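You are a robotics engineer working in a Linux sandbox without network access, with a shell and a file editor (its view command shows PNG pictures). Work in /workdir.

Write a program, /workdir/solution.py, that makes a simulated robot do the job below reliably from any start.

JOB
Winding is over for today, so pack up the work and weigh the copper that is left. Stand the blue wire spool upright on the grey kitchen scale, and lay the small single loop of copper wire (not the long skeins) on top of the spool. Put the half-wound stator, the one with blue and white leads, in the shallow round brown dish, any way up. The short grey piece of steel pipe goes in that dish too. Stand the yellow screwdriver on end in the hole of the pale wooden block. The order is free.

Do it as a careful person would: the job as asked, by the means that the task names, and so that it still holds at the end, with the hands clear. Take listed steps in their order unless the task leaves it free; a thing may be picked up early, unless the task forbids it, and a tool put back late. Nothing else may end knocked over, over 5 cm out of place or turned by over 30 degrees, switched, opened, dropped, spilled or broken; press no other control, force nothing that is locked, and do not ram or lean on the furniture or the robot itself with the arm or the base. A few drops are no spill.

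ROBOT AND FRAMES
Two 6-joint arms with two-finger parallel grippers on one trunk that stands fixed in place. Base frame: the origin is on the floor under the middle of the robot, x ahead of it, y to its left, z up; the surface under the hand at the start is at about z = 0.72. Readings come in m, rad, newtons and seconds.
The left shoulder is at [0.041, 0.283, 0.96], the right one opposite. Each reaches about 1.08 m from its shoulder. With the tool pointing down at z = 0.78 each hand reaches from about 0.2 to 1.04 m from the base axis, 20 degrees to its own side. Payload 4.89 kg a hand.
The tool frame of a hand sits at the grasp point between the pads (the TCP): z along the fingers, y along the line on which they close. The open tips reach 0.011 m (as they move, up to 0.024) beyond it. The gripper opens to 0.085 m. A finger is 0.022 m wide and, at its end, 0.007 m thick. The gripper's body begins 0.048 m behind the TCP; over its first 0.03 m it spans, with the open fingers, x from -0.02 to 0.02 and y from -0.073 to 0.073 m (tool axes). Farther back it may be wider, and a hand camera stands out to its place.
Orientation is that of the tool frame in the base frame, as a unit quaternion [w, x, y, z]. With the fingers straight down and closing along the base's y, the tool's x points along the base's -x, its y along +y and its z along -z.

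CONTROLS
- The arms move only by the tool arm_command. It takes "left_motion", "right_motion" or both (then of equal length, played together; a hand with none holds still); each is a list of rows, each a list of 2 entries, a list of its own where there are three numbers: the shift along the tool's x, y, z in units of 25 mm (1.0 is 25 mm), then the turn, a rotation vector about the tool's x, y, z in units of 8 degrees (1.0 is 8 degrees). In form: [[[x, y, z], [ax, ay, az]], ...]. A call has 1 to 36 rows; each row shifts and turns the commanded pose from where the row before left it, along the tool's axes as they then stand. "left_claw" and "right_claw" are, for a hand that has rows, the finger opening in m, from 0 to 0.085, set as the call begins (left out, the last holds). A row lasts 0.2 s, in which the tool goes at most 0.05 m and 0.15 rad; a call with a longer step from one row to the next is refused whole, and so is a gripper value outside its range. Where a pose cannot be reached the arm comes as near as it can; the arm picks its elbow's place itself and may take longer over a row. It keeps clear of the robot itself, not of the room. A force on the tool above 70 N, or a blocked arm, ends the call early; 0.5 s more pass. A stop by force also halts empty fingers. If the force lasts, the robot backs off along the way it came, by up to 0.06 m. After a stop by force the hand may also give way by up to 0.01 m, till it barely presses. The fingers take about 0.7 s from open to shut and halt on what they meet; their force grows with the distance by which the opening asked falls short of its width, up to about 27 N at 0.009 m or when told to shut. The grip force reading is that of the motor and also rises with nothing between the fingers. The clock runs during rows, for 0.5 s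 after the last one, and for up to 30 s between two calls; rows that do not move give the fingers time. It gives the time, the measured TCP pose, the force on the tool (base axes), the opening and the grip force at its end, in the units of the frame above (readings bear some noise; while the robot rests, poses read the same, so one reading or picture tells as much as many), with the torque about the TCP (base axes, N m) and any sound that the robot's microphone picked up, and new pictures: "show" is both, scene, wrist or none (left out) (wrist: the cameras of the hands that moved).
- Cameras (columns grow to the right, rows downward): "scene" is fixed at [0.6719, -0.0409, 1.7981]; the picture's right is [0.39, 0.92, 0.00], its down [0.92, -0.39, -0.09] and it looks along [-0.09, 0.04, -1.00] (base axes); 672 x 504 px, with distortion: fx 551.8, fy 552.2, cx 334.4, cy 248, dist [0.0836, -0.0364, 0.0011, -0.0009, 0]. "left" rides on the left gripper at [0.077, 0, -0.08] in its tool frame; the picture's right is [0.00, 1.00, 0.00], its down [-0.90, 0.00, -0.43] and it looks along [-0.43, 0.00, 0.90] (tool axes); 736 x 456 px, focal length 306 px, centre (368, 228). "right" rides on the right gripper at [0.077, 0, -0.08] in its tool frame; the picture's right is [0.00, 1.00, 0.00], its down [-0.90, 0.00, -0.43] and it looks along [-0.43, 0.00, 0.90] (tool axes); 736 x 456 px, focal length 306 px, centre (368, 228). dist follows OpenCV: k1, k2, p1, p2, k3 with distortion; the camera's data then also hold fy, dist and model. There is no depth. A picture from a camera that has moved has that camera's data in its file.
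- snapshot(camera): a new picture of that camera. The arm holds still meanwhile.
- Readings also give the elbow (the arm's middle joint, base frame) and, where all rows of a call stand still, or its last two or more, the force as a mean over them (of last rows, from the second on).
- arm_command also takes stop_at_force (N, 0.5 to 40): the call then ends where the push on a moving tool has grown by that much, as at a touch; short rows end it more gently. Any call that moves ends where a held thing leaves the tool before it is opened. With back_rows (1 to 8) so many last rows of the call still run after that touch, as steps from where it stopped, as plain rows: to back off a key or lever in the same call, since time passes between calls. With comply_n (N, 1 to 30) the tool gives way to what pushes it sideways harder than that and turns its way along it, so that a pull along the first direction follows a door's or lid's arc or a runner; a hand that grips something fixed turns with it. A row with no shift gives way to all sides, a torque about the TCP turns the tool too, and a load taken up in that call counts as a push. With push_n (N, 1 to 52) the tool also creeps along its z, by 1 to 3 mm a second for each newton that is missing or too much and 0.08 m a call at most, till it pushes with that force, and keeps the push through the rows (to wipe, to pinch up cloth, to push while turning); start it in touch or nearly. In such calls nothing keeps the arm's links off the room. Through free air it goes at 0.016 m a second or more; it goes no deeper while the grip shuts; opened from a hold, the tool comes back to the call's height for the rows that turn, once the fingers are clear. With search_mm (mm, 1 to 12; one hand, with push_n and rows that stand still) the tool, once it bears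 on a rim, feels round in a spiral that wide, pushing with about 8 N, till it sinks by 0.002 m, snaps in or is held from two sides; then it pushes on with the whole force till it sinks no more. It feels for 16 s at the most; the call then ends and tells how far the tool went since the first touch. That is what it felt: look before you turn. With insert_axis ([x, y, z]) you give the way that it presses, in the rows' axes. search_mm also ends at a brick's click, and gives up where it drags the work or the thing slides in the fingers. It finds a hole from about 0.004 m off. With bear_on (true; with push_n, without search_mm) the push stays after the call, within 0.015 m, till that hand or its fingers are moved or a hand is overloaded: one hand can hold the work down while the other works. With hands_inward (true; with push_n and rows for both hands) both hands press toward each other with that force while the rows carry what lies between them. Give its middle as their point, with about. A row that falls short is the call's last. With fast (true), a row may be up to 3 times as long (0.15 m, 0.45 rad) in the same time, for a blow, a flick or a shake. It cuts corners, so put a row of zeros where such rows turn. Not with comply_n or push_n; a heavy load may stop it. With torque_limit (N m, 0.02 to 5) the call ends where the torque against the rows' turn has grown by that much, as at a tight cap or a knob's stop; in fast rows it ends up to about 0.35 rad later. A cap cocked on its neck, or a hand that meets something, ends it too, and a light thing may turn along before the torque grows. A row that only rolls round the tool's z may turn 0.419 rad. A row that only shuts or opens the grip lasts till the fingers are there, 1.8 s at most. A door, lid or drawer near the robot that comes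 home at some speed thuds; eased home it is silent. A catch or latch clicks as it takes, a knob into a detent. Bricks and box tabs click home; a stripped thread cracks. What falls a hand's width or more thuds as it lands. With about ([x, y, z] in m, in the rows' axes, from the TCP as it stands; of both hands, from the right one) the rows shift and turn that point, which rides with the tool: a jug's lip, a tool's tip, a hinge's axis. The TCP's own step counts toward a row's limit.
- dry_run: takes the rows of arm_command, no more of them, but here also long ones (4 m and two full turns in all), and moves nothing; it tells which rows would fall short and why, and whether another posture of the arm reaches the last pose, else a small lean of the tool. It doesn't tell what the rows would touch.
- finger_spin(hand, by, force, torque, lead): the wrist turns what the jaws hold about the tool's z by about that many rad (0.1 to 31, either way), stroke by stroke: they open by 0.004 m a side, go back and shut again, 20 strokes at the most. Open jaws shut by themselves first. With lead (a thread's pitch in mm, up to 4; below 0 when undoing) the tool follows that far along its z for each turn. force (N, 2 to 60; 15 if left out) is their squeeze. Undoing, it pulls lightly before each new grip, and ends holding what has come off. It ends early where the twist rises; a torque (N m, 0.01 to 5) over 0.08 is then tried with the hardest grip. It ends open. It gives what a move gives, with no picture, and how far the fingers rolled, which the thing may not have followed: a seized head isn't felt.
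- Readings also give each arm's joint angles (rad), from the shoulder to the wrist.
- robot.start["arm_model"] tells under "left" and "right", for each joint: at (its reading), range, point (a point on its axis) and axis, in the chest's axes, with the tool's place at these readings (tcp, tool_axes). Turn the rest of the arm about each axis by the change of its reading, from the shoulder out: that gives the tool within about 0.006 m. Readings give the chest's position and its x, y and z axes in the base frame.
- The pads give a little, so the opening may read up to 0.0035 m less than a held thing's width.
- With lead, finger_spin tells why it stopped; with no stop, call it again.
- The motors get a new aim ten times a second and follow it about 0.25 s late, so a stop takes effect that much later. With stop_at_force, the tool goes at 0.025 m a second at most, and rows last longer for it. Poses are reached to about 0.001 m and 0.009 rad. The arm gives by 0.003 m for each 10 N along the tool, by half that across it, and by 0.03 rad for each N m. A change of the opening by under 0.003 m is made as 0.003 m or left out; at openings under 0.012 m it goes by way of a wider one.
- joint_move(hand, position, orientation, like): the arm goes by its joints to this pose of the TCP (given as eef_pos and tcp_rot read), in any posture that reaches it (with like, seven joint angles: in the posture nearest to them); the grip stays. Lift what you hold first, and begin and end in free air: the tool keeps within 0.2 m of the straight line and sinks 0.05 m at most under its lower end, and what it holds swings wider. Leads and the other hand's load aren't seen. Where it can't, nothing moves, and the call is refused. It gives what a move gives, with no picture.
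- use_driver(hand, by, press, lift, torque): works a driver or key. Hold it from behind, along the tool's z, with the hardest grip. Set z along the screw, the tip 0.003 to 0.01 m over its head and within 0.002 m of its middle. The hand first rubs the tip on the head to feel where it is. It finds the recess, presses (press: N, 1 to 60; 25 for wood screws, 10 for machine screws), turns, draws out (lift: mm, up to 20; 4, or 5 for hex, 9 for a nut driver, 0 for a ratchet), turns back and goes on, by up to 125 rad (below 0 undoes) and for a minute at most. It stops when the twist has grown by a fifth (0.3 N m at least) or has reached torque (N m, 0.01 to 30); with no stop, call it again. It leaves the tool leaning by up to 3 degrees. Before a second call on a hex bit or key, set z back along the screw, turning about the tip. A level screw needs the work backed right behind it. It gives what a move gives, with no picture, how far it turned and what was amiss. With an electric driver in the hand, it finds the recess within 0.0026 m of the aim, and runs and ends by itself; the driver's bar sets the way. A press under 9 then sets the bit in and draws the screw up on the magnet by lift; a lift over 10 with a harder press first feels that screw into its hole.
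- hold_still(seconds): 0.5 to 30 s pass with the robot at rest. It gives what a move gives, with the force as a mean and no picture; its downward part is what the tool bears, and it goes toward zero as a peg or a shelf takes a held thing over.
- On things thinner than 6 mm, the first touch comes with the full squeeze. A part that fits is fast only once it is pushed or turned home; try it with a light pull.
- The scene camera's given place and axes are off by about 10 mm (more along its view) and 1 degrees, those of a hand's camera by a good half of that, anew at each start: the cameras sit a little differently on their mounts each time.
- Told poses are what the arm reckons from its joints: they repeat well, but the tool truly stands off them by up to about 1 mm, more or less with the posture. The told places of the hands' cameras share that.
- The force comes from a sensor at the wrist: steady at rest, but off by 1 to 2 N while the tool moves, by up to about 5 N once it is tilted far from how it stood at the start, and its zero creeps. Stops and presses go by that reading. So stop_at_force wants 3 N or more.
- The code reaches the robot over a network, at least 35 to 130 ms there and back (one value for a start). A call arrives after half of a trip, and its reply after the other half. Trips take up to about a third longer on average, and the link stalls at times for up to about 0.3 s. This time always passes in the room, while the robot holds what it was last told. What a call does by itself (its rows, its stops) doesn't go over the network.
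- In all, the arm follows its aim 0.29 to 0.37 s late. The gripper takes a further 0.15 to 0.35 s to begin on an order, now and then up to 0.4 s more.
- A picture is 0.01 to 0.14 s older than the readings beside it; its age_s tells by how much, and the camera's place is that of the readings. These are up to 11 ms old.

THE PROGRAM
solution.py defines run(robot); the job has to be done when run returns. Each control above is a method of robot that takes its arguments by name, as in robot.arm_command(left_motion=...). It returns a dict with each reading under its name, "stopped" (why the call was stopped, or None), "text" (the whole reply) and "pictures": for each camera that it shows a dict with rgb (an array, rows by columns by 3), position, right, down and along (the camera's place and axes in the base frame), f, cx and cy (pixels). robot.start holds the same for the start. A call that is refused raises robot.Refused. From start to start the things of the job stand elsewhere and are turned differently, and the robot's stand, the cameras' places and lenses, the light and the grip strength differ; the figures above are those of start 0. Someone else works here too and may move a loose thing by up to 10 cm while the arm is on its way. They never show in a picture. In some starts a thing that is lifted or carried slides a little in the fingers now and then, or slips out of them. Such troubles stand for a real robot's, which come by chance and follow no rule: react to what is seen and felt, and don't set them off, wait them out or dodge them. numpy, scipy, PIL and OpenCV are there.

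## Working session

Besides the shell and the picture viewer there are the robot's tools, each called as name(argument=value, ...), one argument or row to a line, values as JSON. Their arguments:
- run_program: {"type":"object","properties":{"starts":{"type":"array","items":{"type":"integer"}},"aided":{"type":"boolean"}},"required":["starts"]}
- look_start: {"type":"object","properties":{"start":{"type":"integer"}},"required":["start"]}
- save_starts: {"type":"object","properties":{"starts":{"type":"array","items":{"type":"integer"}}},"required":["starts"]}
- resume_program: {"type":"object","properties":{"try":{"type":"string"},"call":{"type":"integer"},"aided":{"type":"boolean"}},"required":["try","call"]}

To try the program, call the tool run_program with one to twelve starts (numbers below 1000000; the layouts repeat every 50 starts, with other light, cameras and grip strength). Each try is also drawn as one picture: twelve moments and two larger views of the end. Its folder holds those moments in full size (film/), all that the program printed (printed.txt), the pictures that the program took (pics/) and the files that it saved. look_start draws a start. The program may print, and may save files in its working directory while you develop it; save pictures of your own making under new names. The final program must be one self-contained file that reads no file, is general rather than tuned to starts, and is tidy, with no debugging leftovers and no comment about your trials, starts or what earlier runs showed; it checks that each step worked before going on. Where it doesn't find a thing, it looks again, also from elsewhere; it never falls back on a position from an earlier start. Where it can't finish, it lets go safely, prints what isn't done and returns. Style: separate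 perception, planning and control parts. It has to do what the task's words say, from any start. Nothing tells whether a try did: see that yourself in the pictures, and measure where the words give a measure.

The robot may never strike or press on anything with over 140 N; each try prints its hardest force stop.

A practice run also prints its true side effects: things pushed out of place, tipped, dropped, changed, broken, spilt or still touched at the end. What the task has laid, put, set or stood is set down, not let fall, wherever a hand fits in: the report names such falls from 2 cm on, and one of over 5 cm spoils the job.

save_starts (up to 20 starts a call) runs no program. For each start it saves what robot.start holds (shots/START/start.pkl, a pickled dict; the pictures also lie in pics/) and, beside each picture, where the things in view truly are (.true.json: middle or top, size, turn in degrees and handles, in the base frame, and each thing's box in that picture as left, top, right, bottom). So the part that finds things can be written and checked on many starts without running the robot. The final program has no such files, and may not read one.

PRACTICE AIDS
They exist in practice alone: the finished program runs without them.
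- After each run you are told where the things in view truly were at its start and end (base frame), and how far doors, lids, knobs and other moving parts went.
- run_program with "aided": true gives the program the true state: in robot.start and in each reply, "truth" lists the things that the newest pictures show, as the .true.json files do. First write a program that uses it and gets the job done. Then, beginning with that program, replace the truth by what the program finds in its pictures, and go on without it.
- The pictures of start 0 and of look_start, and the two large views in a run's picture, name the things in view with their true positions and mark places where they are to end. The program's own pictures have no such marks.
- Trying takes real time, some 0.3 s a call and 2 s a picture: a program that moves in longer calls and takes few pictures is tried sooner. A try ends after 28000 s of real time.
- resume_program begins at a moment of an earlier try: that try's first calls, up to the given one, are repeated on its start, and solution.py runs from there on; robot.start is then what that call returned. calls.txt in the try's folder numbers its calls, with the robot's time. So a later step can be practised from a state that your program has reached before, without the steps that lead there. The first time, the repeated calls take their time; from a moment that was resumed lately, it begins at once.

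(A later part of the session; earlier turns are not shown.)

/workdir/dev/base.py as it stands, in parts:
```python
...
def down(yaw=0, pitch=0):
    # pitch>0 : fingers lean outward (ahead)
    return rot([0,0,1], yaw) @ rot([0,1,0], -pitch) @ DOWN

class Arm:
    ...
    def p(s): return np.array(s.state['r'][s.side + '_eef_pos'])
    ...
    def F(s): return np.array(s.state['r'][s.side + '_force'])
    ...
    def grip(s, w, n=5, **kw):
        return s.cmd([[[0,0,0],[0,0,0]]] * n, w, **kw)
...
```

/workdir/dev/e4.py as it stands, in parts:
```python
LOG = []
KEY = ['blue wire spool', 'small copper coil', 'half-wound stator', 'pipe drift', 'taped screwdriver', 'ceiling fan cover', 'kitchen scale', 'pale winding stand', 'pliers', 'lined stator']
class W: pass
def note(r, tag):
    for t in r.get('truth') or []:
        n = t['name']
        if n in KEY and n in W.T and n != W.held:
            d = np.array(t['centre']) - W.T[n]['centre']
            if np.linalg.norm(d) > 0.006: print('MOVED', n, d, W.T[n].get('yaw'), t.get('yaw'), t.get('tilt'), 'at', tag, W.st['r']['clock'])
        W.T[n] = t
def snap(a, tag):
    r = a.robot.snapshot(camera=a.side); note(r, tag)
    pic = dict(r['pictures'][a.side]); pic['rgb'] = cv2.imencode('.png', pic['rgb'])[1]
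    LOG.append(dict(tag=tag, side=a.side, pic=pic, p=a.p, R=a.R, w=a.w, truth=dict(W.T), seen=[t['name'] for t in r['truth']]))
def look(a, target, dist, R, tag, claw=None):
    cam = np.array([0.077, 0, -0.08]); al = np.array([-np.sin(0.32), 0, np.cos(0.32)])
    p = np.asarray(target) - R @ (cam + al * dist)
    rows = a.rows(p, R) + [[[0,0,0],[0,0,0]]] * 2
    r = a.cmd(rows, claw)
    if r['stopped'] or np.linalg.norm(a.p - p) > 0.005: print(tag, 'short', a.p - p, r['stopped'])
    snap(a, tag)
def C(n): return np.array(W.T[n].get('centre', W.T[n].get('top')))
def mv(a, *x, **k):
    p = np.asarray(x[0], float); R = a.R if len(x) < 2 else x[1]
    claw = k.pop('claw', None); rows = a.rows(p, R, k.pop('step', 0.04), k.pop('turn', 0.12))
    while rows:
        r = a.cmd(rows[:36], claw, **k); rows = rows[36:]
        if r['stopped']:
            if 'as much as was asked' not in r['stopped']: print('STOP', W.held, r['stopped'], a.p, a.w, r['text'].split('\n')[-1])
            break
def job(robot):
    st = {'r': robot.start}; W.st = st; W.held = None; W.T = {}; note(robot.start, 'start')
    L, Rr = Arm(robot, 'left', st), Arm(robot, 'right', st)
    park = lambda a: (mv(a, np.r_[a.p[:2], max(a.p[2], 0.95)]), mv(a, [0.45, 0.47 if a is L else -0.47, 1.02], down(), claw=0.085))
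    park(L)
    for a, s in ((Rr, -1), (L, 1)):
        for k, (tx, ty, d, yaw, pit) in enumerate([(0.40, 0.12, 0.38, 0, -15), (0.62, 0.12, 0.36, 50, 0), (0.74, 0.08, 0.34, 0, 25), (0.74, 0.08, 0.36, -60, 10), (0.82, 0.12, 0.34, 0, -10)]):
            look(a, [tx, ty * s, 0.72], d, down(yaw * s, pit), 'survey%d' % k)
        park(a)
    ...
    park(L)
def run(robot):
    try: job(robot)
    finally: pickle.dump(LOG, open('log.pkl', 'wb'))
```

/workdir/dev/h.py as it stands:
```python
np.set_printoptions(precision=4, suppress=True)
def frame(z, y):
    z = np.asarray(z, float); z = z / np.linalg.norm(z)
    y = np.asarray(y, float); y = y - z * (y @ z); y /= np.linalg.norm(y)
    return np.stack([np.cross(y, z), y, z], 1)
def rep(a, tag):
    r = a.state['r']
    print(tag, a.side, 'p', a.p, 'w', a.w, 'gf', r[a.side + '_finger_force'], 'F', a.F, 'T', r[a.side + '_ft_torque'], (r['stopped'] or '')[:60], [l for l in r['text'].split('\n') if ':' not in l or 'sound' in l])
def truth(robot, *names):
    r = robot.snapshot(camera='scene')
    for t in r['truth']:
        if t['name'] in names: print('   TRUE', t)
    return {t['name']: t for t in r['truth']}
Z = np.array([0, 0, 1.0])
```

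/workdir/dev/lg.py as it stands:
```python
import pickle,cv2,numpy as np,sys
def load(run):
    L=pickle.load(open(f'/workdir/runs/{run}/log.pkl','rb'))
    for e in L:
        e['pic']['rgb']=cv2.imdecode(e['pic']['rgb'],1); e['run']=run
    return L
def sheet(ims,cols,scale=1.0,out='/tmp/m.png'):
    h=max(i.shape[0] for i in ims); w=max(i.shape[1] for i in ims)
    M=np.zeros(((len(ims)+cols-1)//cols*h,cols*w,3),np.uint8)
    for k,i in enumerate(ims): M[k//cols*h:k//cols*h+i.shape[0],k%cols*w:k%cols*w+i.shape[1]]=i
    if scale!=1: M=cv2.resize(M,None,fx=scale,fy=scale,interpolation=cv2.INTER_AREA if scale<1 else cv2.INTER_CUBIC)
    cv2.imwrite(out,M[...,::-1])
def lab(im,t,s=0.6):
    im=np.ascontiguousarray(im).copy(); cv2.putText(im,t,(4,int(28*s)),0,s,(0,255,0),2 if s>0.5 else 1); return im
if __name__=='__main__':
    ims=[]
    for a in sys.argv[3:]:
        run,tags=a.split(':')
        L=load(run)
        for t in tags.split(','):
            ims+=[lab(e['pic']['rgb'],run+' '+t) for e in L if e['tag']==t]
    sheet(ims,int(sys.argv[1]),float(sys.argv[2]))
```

View /tmp/m.png

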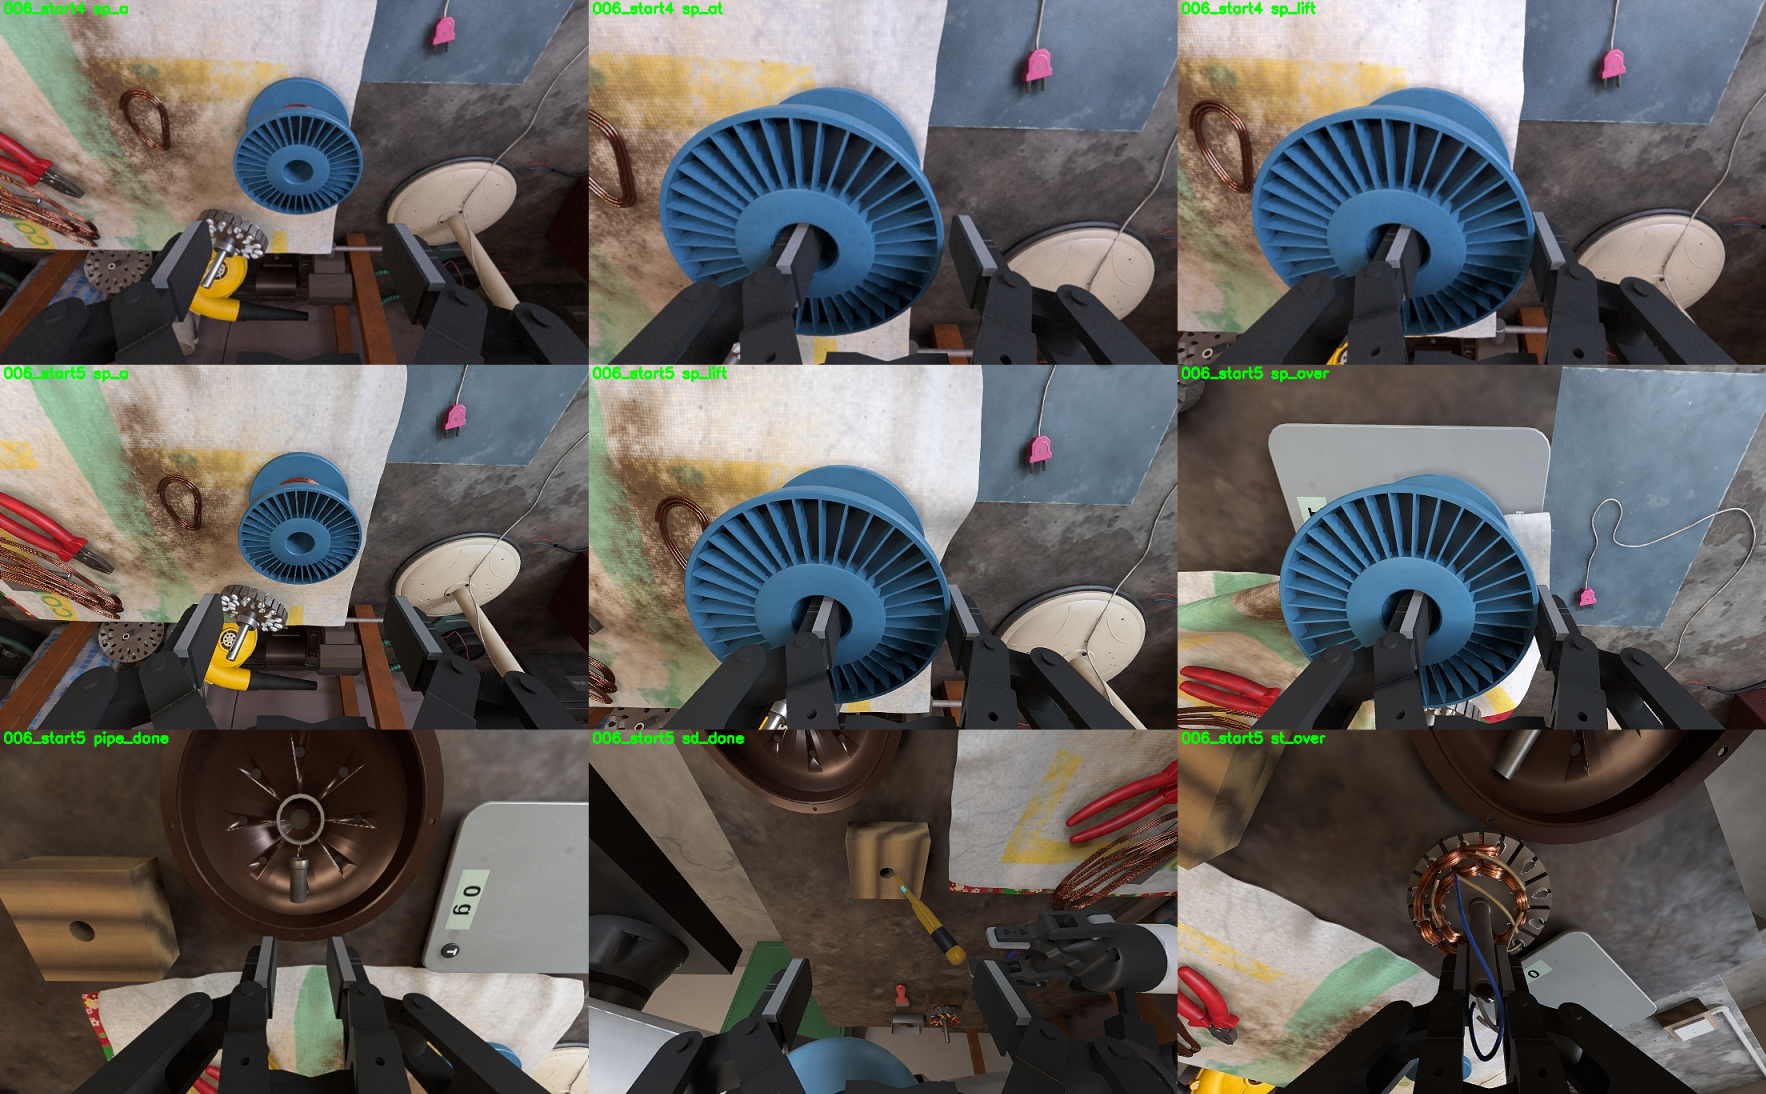

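View /workdir/runs/006_start5/film.png

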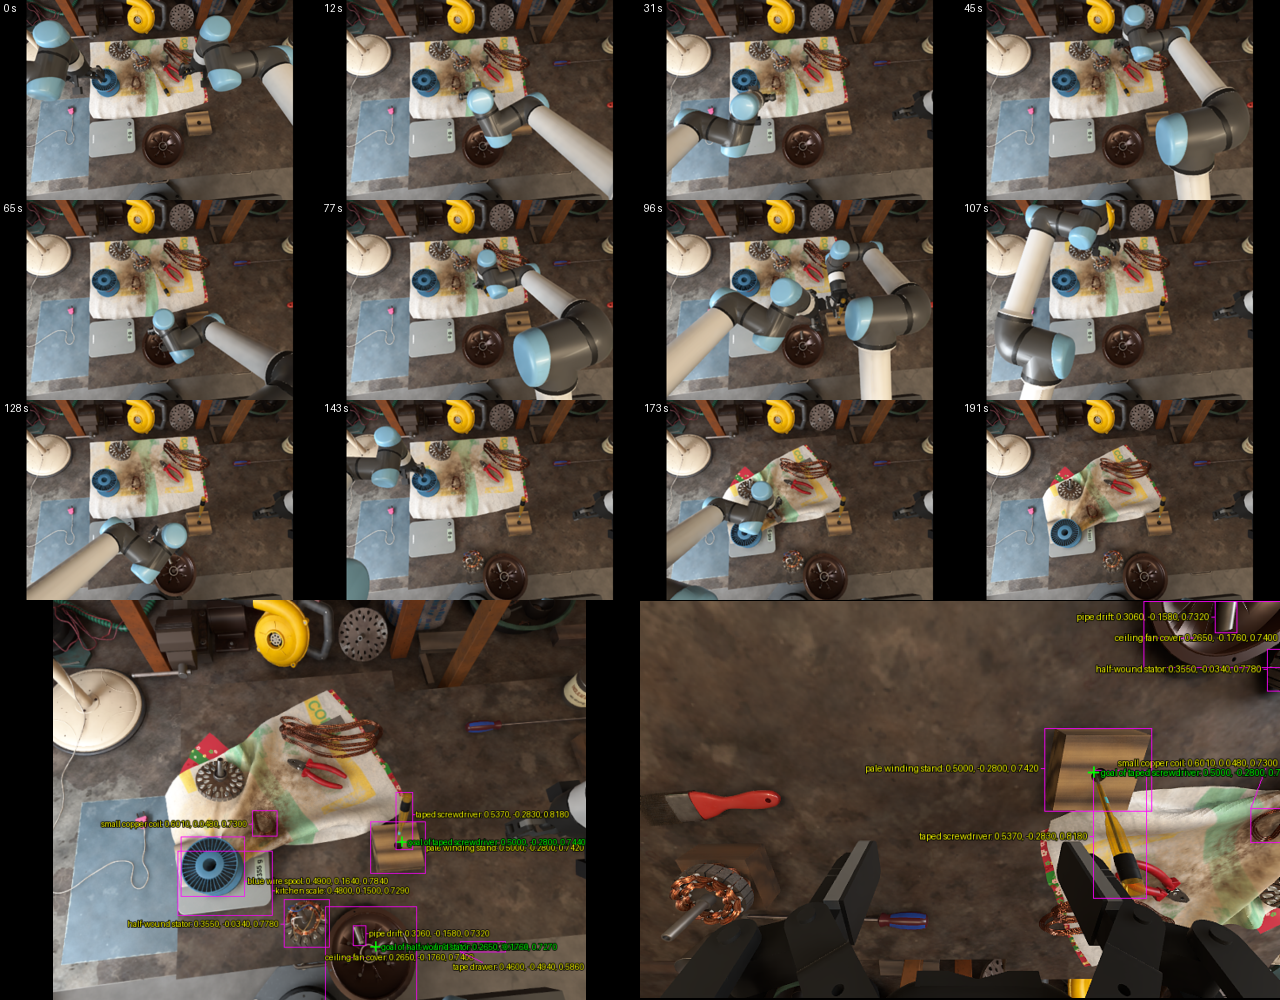

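```bash
cd /workdir && python3 - <<'EOF'
import sys; sys.path.insert(0,'dev')
from lg import *
for r in ['006_start5','006_start17']:
  for e in load(r):
    if e['tag'] in('st_pre','st_at','st_lift','st_over'): print(r,e['tag'],e['p'],e['truth']['half-wound stator']['centre'])
s=open('dev/e4.py').read()
open('dev/h2.py','w').write(s[:s.index('def job(robot)')]+s[s.index('def run(robot)'):])
EOF
cat > dev/e5.py <<'EOF'
def job(robot):
    st = {'r': robot.start}; W.st = st; W.held = None; W.T = {}; note(robot.start, 'start')
    L, Rr = Arm(robot, 'left', st), Arm(robot, 'right', st)
    def f(tag):
        L.grip(None, 3); print(tag, L.p, L.w, L.F, st['r']['left_ft_torque'])
    n = 'blue wire spool'; W.held = n
    c = C(n); g = c + [0, 0.0365, 0.044]
    mv(L, [0.5, 0.45, 1.0], down())
    look(Rr, np.r_[c[:2], 0.73], 0.2, down(35, 40), 'side')
    look(Rr, np.r_[c[:2], 0.73], 0.3, down(45, 50), 'side')
    mv(L, g + Z * 0.06, down(), claw=0.066)
    mv(L, g, step=0.01, stop_at_force=8); L.grip(0.0, 6); f('shut')
    for k in range(4):
        mv(L, L.p + Z * 0.008, step=0.004); f('up')
        if k % 2: snap(Rr, 'side')
    for a in (20, -20, 0):
        Rn = down(a); mv(L, np.r_[c[:2], L.p[2]] + Rn[:, 1] * 0.0365, Rn, turn=0.06); f('twist')
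    snap(Rr, 'side')
    for k in range(3):
        mv(L, L.p + Z * 0.015, step=0.004); f('up')
    snap(Rr, 'side')
EOF
cat dev/base.py dev/h.py dev/h2.py dev/e5.py > solution.py
```

```text
006_start5 st_pre [ 0.8548 -0.0238  0.9051] [0.87, -0.018, 0.778]
006_start5 st_at [ 0.8817 -0.0064  0.8243] [0.87, -0.018, 0.778]
006_start5 st_lift [ 0.8799 -0.0065  0.8492] [0.875, -0.009, 0.798]
006_start5 st_over [ 0.4316 -0.0708  0.8481] [0.429, -0.071, 0.797]
006_start17 st_pre [0.8672 0.0304 0.905 ] [0.87, 0.032, 0.778]
006_start17 st_at [0.8826 0.0432 0.8227] [0.87, 0.032, 0.778]
006_start17 st_lift [0.8818 0.0435 0.8817] [0.877, 0.041, 0.834]
006_start17 st_over [ 0.4397 -0.0085  0.8829] [0.434, -0.011, 0.835]
```

run_program(
  starts=[4],
  aided=true,
)

```text
start 4: the program ran to its end; ended at 47 s after 33 calls; force stops 0; side effects: spool blue is still touched; picture: runs/007_start4/film.png
truly, at the start (base frame, m): pipe drift middle [0.842, -0.069, 0.729], turned -9.0 degrees; ceiling fan cover middle [0.4, 0.03, 0.74], turned -90.0 degrees; blue wire spool middle [0.723, 0.298, 0.766], turned -42.0 degrees; kitchen scale pan top [0.43, 0.268, 0.738], turned 0.0 degrees; small copper coil middle [0.714, 0.116, 0.723]; half-wound stator middle [0.82, 0.082, 0.778], turned -91.0 degrees; taped screwdriver middle [0.706, -0.018, 0.729], turned 21.0 degrees; pale winding stand bore top [0.45, -0.18, 0.744], turned -90.0 degrees; pale winding stand middle [0.45, -0.18, 0.742], turned -90.0 degrees; pliers handle middle [0.756, -0.071, 0.73], turned to -0.0 degrees (shut 0.0, open 32.0); pliers middle [0.775, -0.086, 0.73], turned 38.0 degrees; kitchen scale middle [0.43, 0.25, 0.729], turned 0.0 degrees; kitchen scale tare button middle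 [0.485, 0.164, 0.739], slid to -0.0 (shut 0.0, open 0.002); flowered oilcloth middle [0.761, 0.043, 0.72], its own corners [[0.549, 0.336, 0.72], [0.566, -0.257, 0.72], [0.978, -0.263, 0.72], [0.985, 0.344, 0.72]], 100% lying open; thin copper skein middle [0.835, -0.174, 0.728]; thick copper skein middle [0.834, -0.156, 0.724]
truly, at the end (base frame, m): pipe drift middle [0.843, -0.064, 0.729], turned -11.0 degrees; ceiling fan cover middle [0.4, 0.03, 0.74], turned -90.0 degrees; blue wire spool middle [0.723, 0.299, 0.842], turned -42.0 degrees; kitchen scale pan top [0.43, 0.268, 0.738], turned 0.0 degrees; small copper coil middle [0.722, 0.126, 0.723]; half-wound stator middle [0.82, 0.086, 0.778], turned -91.0 degrees; taped screwdriver middle [0.711, -0.008, 0.729], turned 20.0 degrees; kitchen scale tare button middle [0.485, 0.164, 0.739], slid to -0.0 (shut 0.0, open 0.002); kitchen scale middle [0.43, 0.25, 0.729], turned 0.0 degrees; woven sack middle [0.76, 0.064, 0.722], its own corners [[0.554, 0.362, 0.721], [0.558, -0.216, 0.722], [0.978, -0.245, 0.721], [0.983, 0.369, 0.721]], 99% lying open; stator lead middle [0.831, 0.118, 0.81]; stator lead middle [0.827, 0.091, 0.825]; stator lead middle [0.837, 0.122, 0.808]; flowered oilcloth middle [0.762, 0.046, 0.72], its own corners [[0.549, 0.337, 0.72], [0.567, -0.248, 0.72], [0.974, -0.26, 0.72], [0.985, 0.344, 0.72]], 100% lying open; stator bearing middle [0.908, 0.184, 0.773], turned to 0.0 degrees (shut 0.0, open 360.0); lined stator middle [0.909, 0.183, 0.776], turned -81.0 degrees
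truly, parts that move: pliers handle turns from 0 (shut) to 32 (open) degrees: -0 at the start, -0 to -0 on the way, -0 at the end; kitchen scale tare button slides from 0 (shut) to 2 (open) mm: -0 at the start, -0 to -0 on the way, -0 at the end; stator bearing turns from 0 (shut) to 360 (open) degrees: 0 at the start, 0 to 0 on the way, 0 at the end
shut [0.7233 0.3347 0.811 ] 0.0536 [ 1.  -2.7 -0.3] [-0.03, -0.06, -0.03]
up [0.7236 0.3349 0.8184] 0.0536 [-0.2 -2.  -6.4] [0.03, -0.1, -0.04]
up [0.7236 0.3349 0.8271] 0.0536 [ 0.7 -2.9 -6.8] [-0.04, 0.0, -0.04]
up [0.7238 0.3347 0.8345] 0.0536 [-0.5 -1.7 -6.4] [0.02, -0.12, -0.1]
up [0.7237 0.3348 0.8426] 0.0536 [ 0.4 -2.3 -6.7] [-0.02, -0.02, -0.13]
twist [0.7112 0.3303 0.8425] 0.0536 [ 3.3 -8.3 -7.5] [-0.45, -0.06, -0.38]
twist [0.7349 0.3353 0.843 ] 0.0532 [-0.3  0.2 -5.8] [0.21, -0.1, 0.01]
twist [0.7235 0.3341 0.8426] 0.0532 [ 0.5 -0.3 -5.8] [0.24, 0.07, -0.01]
MOVED small copper coil [ 0.006  0.009 -0.003] None None None at side 37.8
MOVED taped screwdriver [0.005 0.01  0.   ] 21.0 20.0 30 at side 37.8
up [0.7231 0.3342 0.8579] 0.0532 [ 0.8 -0.7 -6.6] [0.21, 0.02, -0.01]
up [0.7232 0.3347 0.8722] 0.0532 [ 0.   0.2 -6.4] [0.18, 0.01, -0.01]
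up [0.723  0.334  0.8871] 0.0532 [-0.1 -0.1 -6.5] [0.24, -0.01, -0.02]
```

```bash
cd /workdir && python3 dev/lg.py 3 0.85 007_start4:side
```

```text
(no output)
```

View /tmp/m.png

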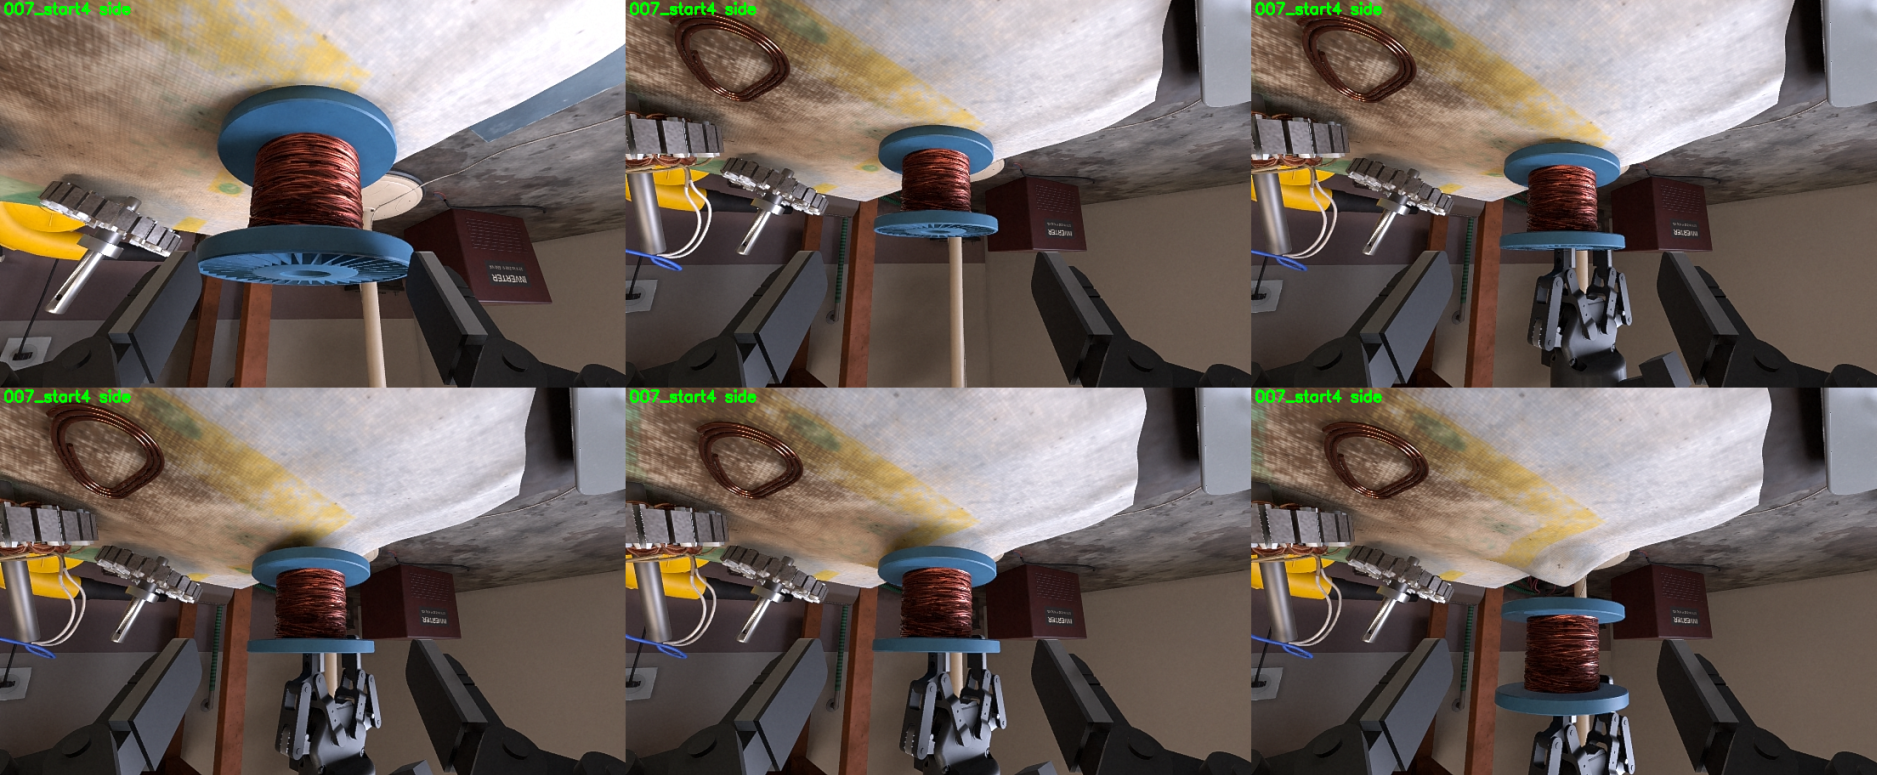

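```bash
cd /workdir
cat > dev/e6.py <<'EOF'
def job(robot):
    st = {'r': robot.start}; W.st = st; W.held = None; W.T = {}; note(robot.start, 'start')
    L, Rr = Arm(robot, 'left', st), Arm(robot, 'right', st)
    def f(tag):
        L.grip(None, 3); print(tag, '%.1f,%.1f,%.1f|%.2f' % (*(L.F - F0), st['r']['left_ft_torque'][2]), end='; ')
    n = 'blue wire spool'; W.held = n
    c = C(n); g = c + [0, 0.0365, 0.044]
    mv(Rr, [0.5, -0.35, 1.0], down())
    mv(L, g + Z * 0.06, down(), claw=0.066); snap(L, 'pre')
    mv(L, g, step=0.01, stop_at_force=8); L.grip(None, 3); F0 = L.F; L.grip(0.0, 6); f('shut')
    mv(L, L.p + Z * 0.008, step=0.004); f('up'); z = L.p[2]; snap(L, 'up')
    def turn(a):
        Rn = down(a); mv(L, np.r_[c[:2], z] + Rn[:, 1] * 0.0365, Rn, turn=0.09); f('t%d' % a)
    for a in (8, 16, 24, 12, 0, -8, -16, -24, -12, 0): turn(a)
    snap(L, 'up')
    mv(L, L.p + Z * 0.03, step=0.01); f('lift')
    mv(L, L.p + [-0.02, 0.01, 0], step=0.01); f('probe'); snap(L, 'up')
    if np.linalg.norm((L.F - F0)[:2]) > 1.8: print('SNAG'); return
    pan = C('kitchen scale pan'); mv(L, np.r_[pan[:2] + [0, 0.0365], L.p[2]], step=0.025); f('over')
    print()
    for k, dz in enumerate((0.004, 0.010, 0.004, 0.010, 0.007, 0.007)):
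        mv(L, L.p - Z * 0.04, step=0.004, stop_at_force=5); p = L.p; mv(L, L.p - Z * dz); f('press'); L.grip(0.066, 6); f('open')
        mv(L, p + Z * 0.006); f('rel')
        if L.F[2] < -3:
            mv(L, p - Z * 0.008); f('again'); mv(L, p + Z * 0.006); f('rel')
        print()
        mv(L, p); L.grip(0.0, 6); mv(L, L.p + Z * 0.012)
EOF
cat dev/base.py dev/h.py dev/h2.py dev/e6.py > solution.py
```

```text
(no output)
```

run_program(
  starts=[5,7,8,9],
  aided=true,
)

```text
start 5: the program ran to its end; ended at 43 s after 36 calls; force stops 0; side effects: spool blue is still touched; picture: runs/008_start5/film.png
truly, at the start (base frame, m): pipe drift middle [0.892, -0.169, 0.729], turned -9.0 degrees; ceiling fan cover middle [0.411, -0.092, 0.74], turned 91.0 degrees; blue wire spool middle [0.757, 0.167, 0.766], turned 165.0 degrees; kitchen scale pan top [0.48, 0.168, 0.738], turned 0.0 degrees; small copper coil middle [0.764, 0.016, 0.723]; half-wound stator middle [0.87, -0.018, 0.778], turned -91.0 degrees; taped screwdriver middle [0.756, -0.118, 0.729], turned 21.0 degrees; pale winding stand bore top [0.5, -0.28, 0.744], turned -90.0 degrees; pale winding stand middle [0.5, -0.28, 0.742], turned -90.0 degrees; pliers handle middle [0.806, -0.171, 0.73], turned to -0.0 degrees (shut 0.0, open 32.0); kitchen scale tare button middle [0.535, 0.064, 0.739], slid to -0.0 (shut 0.0, open 0.002); pliers middle [0.825, -0.186, 0.73], turned 38.0 degrees; kitchen scale middle [0.48, 0.15, 0.729], turned 0.0 degrees; stator lead middle [0.881, 0.014, 0.81]; stator lead middle [0.887, 0.019, 0.808]; stator lead middle [0.877, -0.013, 0.825]
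truly, at the end (base frame, m): pipe drift middle [0.892, -0.165, 0.729], turned -10.0 degrees; ceiling fan cover middle [0.411, -0.092, 0.74], turned 91.0 degrees; blue wire spool middle [0.738, 0.175, 0.798], turned 166.0 degrees; kitchen scale pan top [0.48, 0.168, 0.738], turned 0.0 degrees; small copper coil middle [0.768, 0.025, 0.731]; half-wound stator middle [0.869, -0.016, 0.778], turned -89.0 degrees; taped screwdriver middle [0.759, -0.11, 0.729], turned 21.0 degrees; pale winding stand bore top [0.5, -0.28, 0.744], turned -90.0 degrees; stator lead middle [0.879, 0.016, 0.81]; stator lead middle [0.885, 0.021, 0.808]; stator bearing middle [0.951, 0.086, 0.773], turned to 0.0 degrees (shut 0.0, open 360.0); lined stator middle [0.952, 0.085, 0.776], turned -80.0 degrees; stator lead middle [0.876, -0.011, 0.825]; pale winding stand middle [0.5, -0.28, 0.742], turned -90.0 degrees; kitchen scale tare button middle [0.535, 0.064, 0.739], slid to -0.0 (shut 0.0, open 0.002); woven sack middle [0.804, -0.038, 0.724], its own corners [[0.596, 0.256, 0.721], [0.609, -0.32, 0.722], [1.03, -0.344, 0.721], [1.01, 0.27, 0.721]], 97% lying open
truly, parts that move: pliers handle turns from 0 (shut) to 32 (open) degrees: -0 at the start, -0 to -0 on the way, -0 at the end; kitchen scale tare button slides from 0 (shut) to 2 (open) mm: -0 at the start, -0 to -0 on the way, -0 at the end; stator bearing turns from 0 (shut) to 360 (open) degrees: 0 at the start, 0 to 0 on the way, 0 at the end
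shut 2.8,-1.2,-0.2|0.08; up 0.9,-1.2,-6.9|0.02; t8 1.9,-3.4,-6.6|-0.16; t16 4.0,-5.4,-6.8|-0.27; t24 4.5,-6.6,-7.2|-0.34; t12 1.9,-4.1,-6.8|-0.14; t0 0.2,0.0,-7.0|0.00; t-8 0.3,0.4,-6.5|-0.01; t-16 0.2,0.7,-6.9|0.00; t-24 0.5,0.9,-6.5|-0.01; t-12 1.1,0.1,-6.5|-0.01; t0 0.5,0.2,-7.0|0.02; MOVED small copper coil [0.005 0.007 0.   ] None None None at up 37.4
MOVED taped screwdriver [0.003 0.008 0.   ] 21.0 21.0 30 at up 37.4
lift 0.8,0.2,-6.9|0.00; probe 6.0,-6.8,-8.2|0.03; MOVED small copper coil [-0.001  0.001  0.008] None None None at up 42.6
SNAG

start 7: the program ran to its end; ended at 155 s after 114 calls; force stops 0; side effects: spool blue is still touched; picture: runs/008_start7/film.png
truly, at the start (base frame, m): pipe drift middle [0.892, -0.169, 0.729], turned -9.0 degrees; ceiling fan cover middle [0.446, -0.093, 0.74], turned 99.0 degrees; blue wire spool middle [0.784, 0.171, 0.765], turned -1.0 degrees; kitchen scale pan top [0.48, 0.168, 0.738], turned 0.0 degrees; small copper coil middle [0.764, 0.016, 0.723]; half-wound stator middle [0.87, -0.018, 0.778], turned -91.0 degrees; taped screwdriver middle [0.756, -0.118, 0.729], turned 21.0 degrees; pale winding stand bore top [0.5, -0.28, 0.744], turned -90.0 degrees; pale winding stand middle [0.5, -0.28, 0.742], turned -90.0 degrees; stator lead middle [0.881, 0.014, 0.81]; stator lead middle [0.887, 0.019, 0.808]; kitchen scale middle [0.48, 0.15, 0.729], turned 0.0 degrees; stator lead middle [0.877, -0.013, 0.825]; kitchen scale tare button middle [0.535, 0.064, 0.739], slid to -0.0 (shut 0.0, open 0.002); stator bearing middle [0.958, 0.084, 0.773], turned to -0.0 degrees (shut 0.0, open 360.0); lined stator middle [0.959, 0.083, 0.776], turned -81.0 degrees
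truly, at the end (base frame, m): pipe drift middle [0.892, -0.169, 0.729], turned -9.0 degrees; ceiling fan cover middle [0.446, -0.093, 0.74], turned 99.0 degrees; blue wire spool middle [0.482, 0.171, 0.791], turned -2.0 degrees; small copper coil middle [0.765, 0.017, 0.723]; half-wound stator middle [0.87, -0.018, 0.778], turned -91.0 degrees; taped screwdriver middle [0.756, -0.118, 0.729], turned 21.0 degrees; pale winding stand bore top [0.5, -0.28, 0.744], turned -90.0 degrees; kitchen scale middle [0.48, 0.15, 0.729], turned 0.0 degrees; kitchen scale tare button middle [0.535, 0.064, 0.739], slid to -0.0 (shut 0.0, open 0.002); pale winding stand middle [0.5, -0.28, 0.742], turned -90.0 degrees; tool drawer middle [0.46, -0.051, 0.586], slid to 0.0 (shut 0.0, open 0.32); hard rubber mat middle [0.551, 0.451, 0.531], turned -91.0 degrees; woven sack middle [0.807, -0.043, 0.721], its own corners [[0.592, 0.249, 0.721], [0.608, -0.329, 0.722], [1.032, -0.348, 0.721], [1.041, 0.266, 0.721]], 100% lying open; tape drawer middle [0.46, -0.494, 0.586], slid to 0.0 (shut 0.0, open 0.32); fan plug middle [0.704, 0.433, 0.54], turned 105.0 degrees; flowered oilcloth middle [0.811, -0.057, 0.72], its own corners [[0.599, 0.236, 0.72], [0.616, -0.357, 0.72], [1.028, -0.363, 0.72], [1.035, 0.244, 0.72]], 100% lying open
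truly, parts that move: kitchen scale tare button slides from 0 (shut) to 2 (open) mm: -0 at the start, -0 to -0 on the way, -0 at the end; stator bearing turns from 0 (shut) to 360 (open) degrees: -0 at the start, -0 to -0 on the way, 0 at the end; tool drawer slides from 0 (shut) to 320 (open) mm: 0 at the start, 0 to 0 on the way, 0 at the end; tape drawer slides from 0 (shut) to 320 (open) mm: 0 at the start, 0 to 0 on the way, 0 at the end
shut 0.6,-3.0,0.0|0.05; up 0.2,-1.7,-6.6|0.01; t8 0.4,-1.7,-6.5|-0.01; t16 -0.6,-1.4,-6.3|-0.03; t24 -0.3,-1.3,-7.0|-0.06; t12 -0.2,-0.8,-7.0|-0.01; t0 -0.6,-1.0,-6.2|0.02; t-8 0.7,-0.5,-6.1|0.09; t-16 -0.3,0.2,-6.3|-0.01; t-24 -0.3,0.1,-6.5|-0.01; t-12 0.4,0.3,-6.2|-0.02; t0 0.0,0.1,-7.0|0.00; lift 0.3,0.2,-6.8|0.00; probe 0.0,0.4,-6.7|0.00; over 0.7,0.7,-6.6|-0.01; 
press 0.3,-0.1,4.0|-0.01; open 0.1,0.2,-6.7|0.01; rel 0.1,0.0,-6.8|-0.01; again -0.1,-1.2,4.6|-0.04; rel 1.4,0.1,-0.2|0.01; 
press -3.1,-0.2,18.6|0.11; open 0.3,0.2,0.0|-0.03; rel 1.2,0.3,-0.2|0.01; 
press 0.7,-0.6,2.8|-0.03; open -0.2,0.3,-6.2|-0.01; rel 0.3,0.3,-6.9|-0.01; again -0.4,0.2,0.0|0.00; rel -0.2,0.2,-0.1|-0.02; 
press -2.4,0.5,16.4|-0.02; open 0.1,0.2,-6.5|0.01; rel -0.1,0.0,-0.3|-0.03; 
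press -1.0,-0.9,9.9|-0.03; open 0.1,0.3,-6.0|0.02; rel -0.2,0.0,-5.4|-0.01; again 0.0,0.4,0.5|0.02; rel -0.1,0.0,-0.8|0.01; 
press -0.6,-0.9,8.9|0.08; open -0.3,0.1,-5.8|0.00; rel 0.4,0.5,-6.1|0.00; again 0.4,-0.5,0.3|0.05; rel -0.4,0.5,-0.5|-0.03;

start 8: the program ran to its end; ended at 43 s after 36 calls; force stops 0; side effects: spool blue is still touched; picture: runs/008_start8/film.png
truly, at the start (base frame, m): pipe drift middle [0.842, -0.069, 0.729], turned -9.0 degrees; ceiling fan cover middle [0.378, 0.001, 0.74], turned -86.0 degrees; blue wire spool middle [0.704, 0.25, 0.766], turned -107.0 degrees; kitchen scale pan top [0.43, 0.268, 0.738], turned 0.0 degrees; small copper coil middle [0.714, 0.116, 0.723]; half-wound stator middle [0.82, 0.082, 0.778], turned -91.0 degrees; taped screwdriver middle [0.706, -0.018, 0.729], turned 21.0 degrees; pale winding stand bore top [0.45, -0.18, 0.744], turned -90.0 degrees; pliers middle [0.775, -0.086, 0.73], turned 38.0 degrees; pliers handle middle [0.756, -0.071, 0.73], turned to -0.0 degrees (shut 0.0, open 32.0); kitchen scale middle [0.43, 0.25, 0.729], turned 0.0 degrees; pale winding stand middle [0.45, -0.18, 0.742], turned -90.0 degrees; thin copper skein middle [0.835, -0.174, 0.728]; thick copper skein middle [0.834, -0.156, 0.724]; kitchen scale tare button middle [0.485, 0.164, 0.739], slid to -0.0 (shut 0.0, open 0.002); thick copper skein middle [0.852, -0.181, 0.725]
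truly, at the end (base frame, m): pipe drift middle [0.841, -0.065, 0.729], turned -10.0 degrees; ceiling fan cover middle [0.378, 0.001, 0.74], turned -86.0 degrees; blue wire spool middle [0.687, 0.259, 0.804], turned -107.0 degrees; kitchen scale pan top [0.43, 0.268, 0.738], turned 0.0 degrees; small copper coil middle [0.715, 0.124, 0.738]; half-wound stator middle [0.818, 0.084, 0.778], turned -90.0 degrees; taped screwdriver middle [0.708, -0.01, 0.73], turned 21.0 degrees; pale winding stand bore top [0.45, -0.18, 0.744], turned -90.0 degrees; stator lead middle [0.829, 0.116, 0.811]; stator lead middle [0.835, 0.12, 0.809]; stator bearing middle [0.897, 0.185, 0.773], turned to 0.0 degrees (shut 0.0, open 360.0); stator lead middle [0.826, 0.088, 0.826]; lined stator middle [0.897, 0.184, 0.776], turned -80.0 degrees; kitchen scale tare button middle [0.485, 0.164, 0.739], slid to -0.0 (shut 0.0, open 0.002); woven sack middle [0.753, 0.062, 0.725], its own corners [[0.543, 0.355, 0.721], [0.559, -0.221, 0.722], [0.98, -0.242, 0.721], [0.963, 0.371, 0.721]], 97% lying open; kitchen scale middle [0.43, 0.25, 0.729], turned 0.0 degrees
truly, parts that move: pliers handle turns from 0 (shut) to 32 (open) degrees: -0 at the start, -0 to -0 on the way, -0 at the end; kitchen scale tare button slides from 0 (shut) to 2 (open) mm: -0 at the start, -0 to -0 on the way, -0 at the end; stator bearing turns from 0 (shut) to 360 (open) degrees: 0 at the start, 0 to 0 on the way, 0 at the end
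shut 1.1,-2.7,0.2|0.07; up 1.4,-1.8,-6.6|0.10; t8 1.1,-2.5,-6.2|-0.11; t16 2.5,-4.4,-5.9|-0.18; t24 4.2,-5.2,-6.3|-0.21; t12 1.9,-2.2,-6.4|-0.06; t0 0.4,0.6,-5.6|0.02; t-8 0.4,0.3,-5.3|0.02; t-16 0.8,0.0,-5.8|0.07; t-24 1.7,-0.6,-6.1|0.14; t-12 0.9,0.6,-5.8|0.03; t0 0.5,0.5,-5.8|0.00; MOVED small copper coil [0.005 0.005 0.   ] None None None at up 37.6
MOVED taped screwdriver [0.003 0.006 0.   ] 21.0 20.0 30 at up 37.6
lift 1.3,-1.1,-6.7|0.01; probe 6.6,-6.5,-8.2|0.13; MOVED small copper coil [-0.004  0.002  0.015] None None None at up 42.8
MOVED lined stator [-0.012  0.001  0.   ] -81.0 -80.0 19 at up 42.8
SNAG

start 9: the program ran to its end; ended at 140 s after 98 calls; force stops 0; side effects: spool blue is still touched; picture: runs/008_start9/film.png
truly, at the start (base frame, m): pipe drift middle [0.842, -0.119, 0.729], turned -9.0 degrees; ceiling fan cover middle [0.4, -0.02, 0.74], turned -90.0 degrees; blue wire spool middle [0.729, 0.201, 0.765], turned -11.0 degrees; kitchen scale pan top [0.43, 0.218, 0.738], turned 0.0 degrees; small copper coil middle [0.714, 0.066, 0.723]; half-wound stator middle [0.82, 0.032, 0.778], turned -91.0 degrees; taped screwdriver middle [0.706, -0.068, 0.729], turned 21.0 degrees; pale winding stand bore top [0.45, -0.23, 0.744], turned -90.0 degrees; stator lead middle [0.831, 0.064, 0.81]; stator lead middle [0.837, 0.069, 0.808]; stator lead middle [0.827, 0.037, 0.825]; pale winding stand middle [0.45, -0.23, 0.742], turned -90.0 degrees; pliers middle [0.775, -0.136, 0.73], turned 38.0 degrees; pliers handle middle [0.756, -0.121, 0.73], turned to -0.0 degrees (shut 0.0, open 32.0); stator bearing middle [0.908, 0.134, 0.773], turned to 0.0 degrees (shut 0.0, open 360.0); lined stator middle [0.909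, 0.133, 0.776], turned -81.0 degrees
truly, at the end (base frame, m): pipe drift middle [0.842, -0.119, 0.729], turned -9.0 degrees; ceiling fan cover middle [0.4, -0.02, 0.74], turned -90.0 degrees; blue wire spool middle [0.432, 0.22, 0.794], turned -10.0 degrees; small copper coil middle [0.714, 0.067, 0.723]; half-wound stator middle [0.82, 0.032, 0.778], turned -91.0 degrees; taped screwdriver middle [0.706, -0.068, 0.729], turned 21.0 degrees; pale winding stand bore top [0.45, -0.23, 0.744], turned -90.0 degrees; kitchen scale middle [0.43, 0.2, 0.729], turned 0.0 degrees; kitchen scale tare button middle [0.485, 0.114, 0.739], slid to -0.0 (shut 0.0, open 0.002); pale winding stand middle [0.45, -0.23, 0.742], turned -90.0 degrees; tool drawer middle [0.41, -0.001, 0.586], slid to 0.0 (shut 0.0, open 0.32); hard rubber mat middle [0.501, 0.501, 0.531], turned -91.0 degrees; woven sack middle [0.757, 0.007, 0.721], its own corners [[0.537, 0.296, 0.721], [0.558, -0.281, 0.722], [0.982, -0.298, 0.721], [0.995, 0.316, 0.721]], 100% lying open; long screwdriver middle [0.77, -0.675, 0.73], turned -90.0 degrees; tape drawer middle [0.41, -0.444, 0.586], slid to 0.0 (shut 0.0, open 0.32); fan plug middle [0.654, 0.483, 0.54], turned 105.0 degrees
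truly, parts that move: pliers handle turns from 0 (shut) to 32 (open) degrees: -0 at the start, -0 to -0 on the way, -0 at the end; stator bearing turns from 0 (shut) to 360 (open) degrees: 0 at the start, 0 to 0 on the way, 0 at the end; kitchen scale tare button slides from 0 (shut) to 2 (open) mm: -0 at the start, -0 to -0 on the way, -0 at the end; tool drawer slides from 0 (shut) to 320 (open) mm: 0 at the start, 0 to 0 on the way, 0 at the end; tape drawer slides from 0 (shut) to 320 (open) mm: 0 at the start, 0 to 0 on the way, 0 at the end
shut -0.7,-2.1,0.4|-0.05; up -0.1,0.3,-6.2|-0.02; t8 -0.1,0.2,-6.7|0.01; t16 0.0,-0.1,-6.1|-0.02; t24 0.0,0.7,-6.0|-0.01; t12 -0.2,0.3,-5.9|-0.03; t0 -0.2,0.2,-6.3|0.00; t-8 -0.2,0.2,-5.9|-0.01; t-16 -0.7,0.0,-6.0|-0.03; t-24 -0.3,0.3,-6.4|-0.01; t-12 -0.2,0.3,-5.8|-0.01; t0 -0.2,1.0,-5.7|-0.02; lift 0.5,-0.1,-6.4|-0.04; probe 0.2,0.1,-5.9|0.01; over 0.1,0.1,-5.9|-0.02; 
press -1.5,2.6,8.3|-0.18; open 0.2,0.4,0.3|-0.03; rel -0.4,0.9,-0.3|-0.02; 
press -2.4,-0.5,19.4|0.16; open 0.0,-0.1,0.3|-0.01; rel -0.1,0.2,0.4|-0.02; 
press 0.3,-0.2,4.5|0.00; open -0.1,0.7,0.4|-0.01; rel -0.6,0.3,-0.4|0.01; 
press -3.8,0.5,20.6|0.08; open -0.4,0.1,0.5|0.00; rel -0.1,0.2,0.2|-0.02; 
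press -1.7,2.9,12.6|-0.16; open -0.6,0.1,0.3|-0.02; rel 0.0,0.2,0.2|-0.03; 
press -1.4,0.8,14.4|0.04; open -0.5,0.4,0.2|0.00; rel 0.3,0.6,0.0|0.01;
```

```bash
cd /workdir
cat > dev/e7.py <<'EOF'
def job(robot):
    st = {'r': robot.start}; W.st = st; W.held = None; W.T = {}; note(robot.start, 'start')
    L, Rr = Arm(robot, 'left', st), Arm(robot, 'right', st)
    def f(tag):
        L.grip(None, 3); print(tag, '%.1f,%.1f,%.1f|%.2f' % (*(L.F - F0), st['r']['left_ft_torque'][2]), end='; ')
    n = 'blue wire spool'; W.held = n
    c = C(n); g = c + [0, 0.0365, 0.044]
    mv(Rr, [0.5, -0.35, 1.0], down())
    look(L, np.r_[c[:2] + [0.05, -0.03], 0.73], 0.2, down(0, -50), 'side')
    mv(L, [0.6, 0.45, 1.0], down())
    look(Rr, np.r_[c[:2] + [0.05, -0.03], 0.73], 0.25, down(100, 25), 'side')
    mv(L, g + Z * 0.06, down(), claw=0.066)
    mv(L, g, step=0.01, stop_at_force=8); L.grip(None, 3); F0 = L.F; L.grip(0.0, 6); f('shut')
    mv(L, L.p + Z * 0.03, step=0.01); f('up'); snap(Rr, 'side')
    mv(L, L.p + Z * 0.03, step=0.01); f('up'); snap(Rr, 'side')
    for k in range(3):
        st['r'] = robot.hold_still(seconds=4); f('wait')
    mv(L, L.p + Z * 0.02, step=0.01); f('up'); snap(Rr, 'side')
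    for k in range(3):
        st['r'] = robot.hold_still(seconds=4); f('wait')
    snap(Rr, 'side')
EOF
cat dev/base.py dev/h.py dev/h2.py dev/e7.py > solution.py
```

```text
(no output)
```

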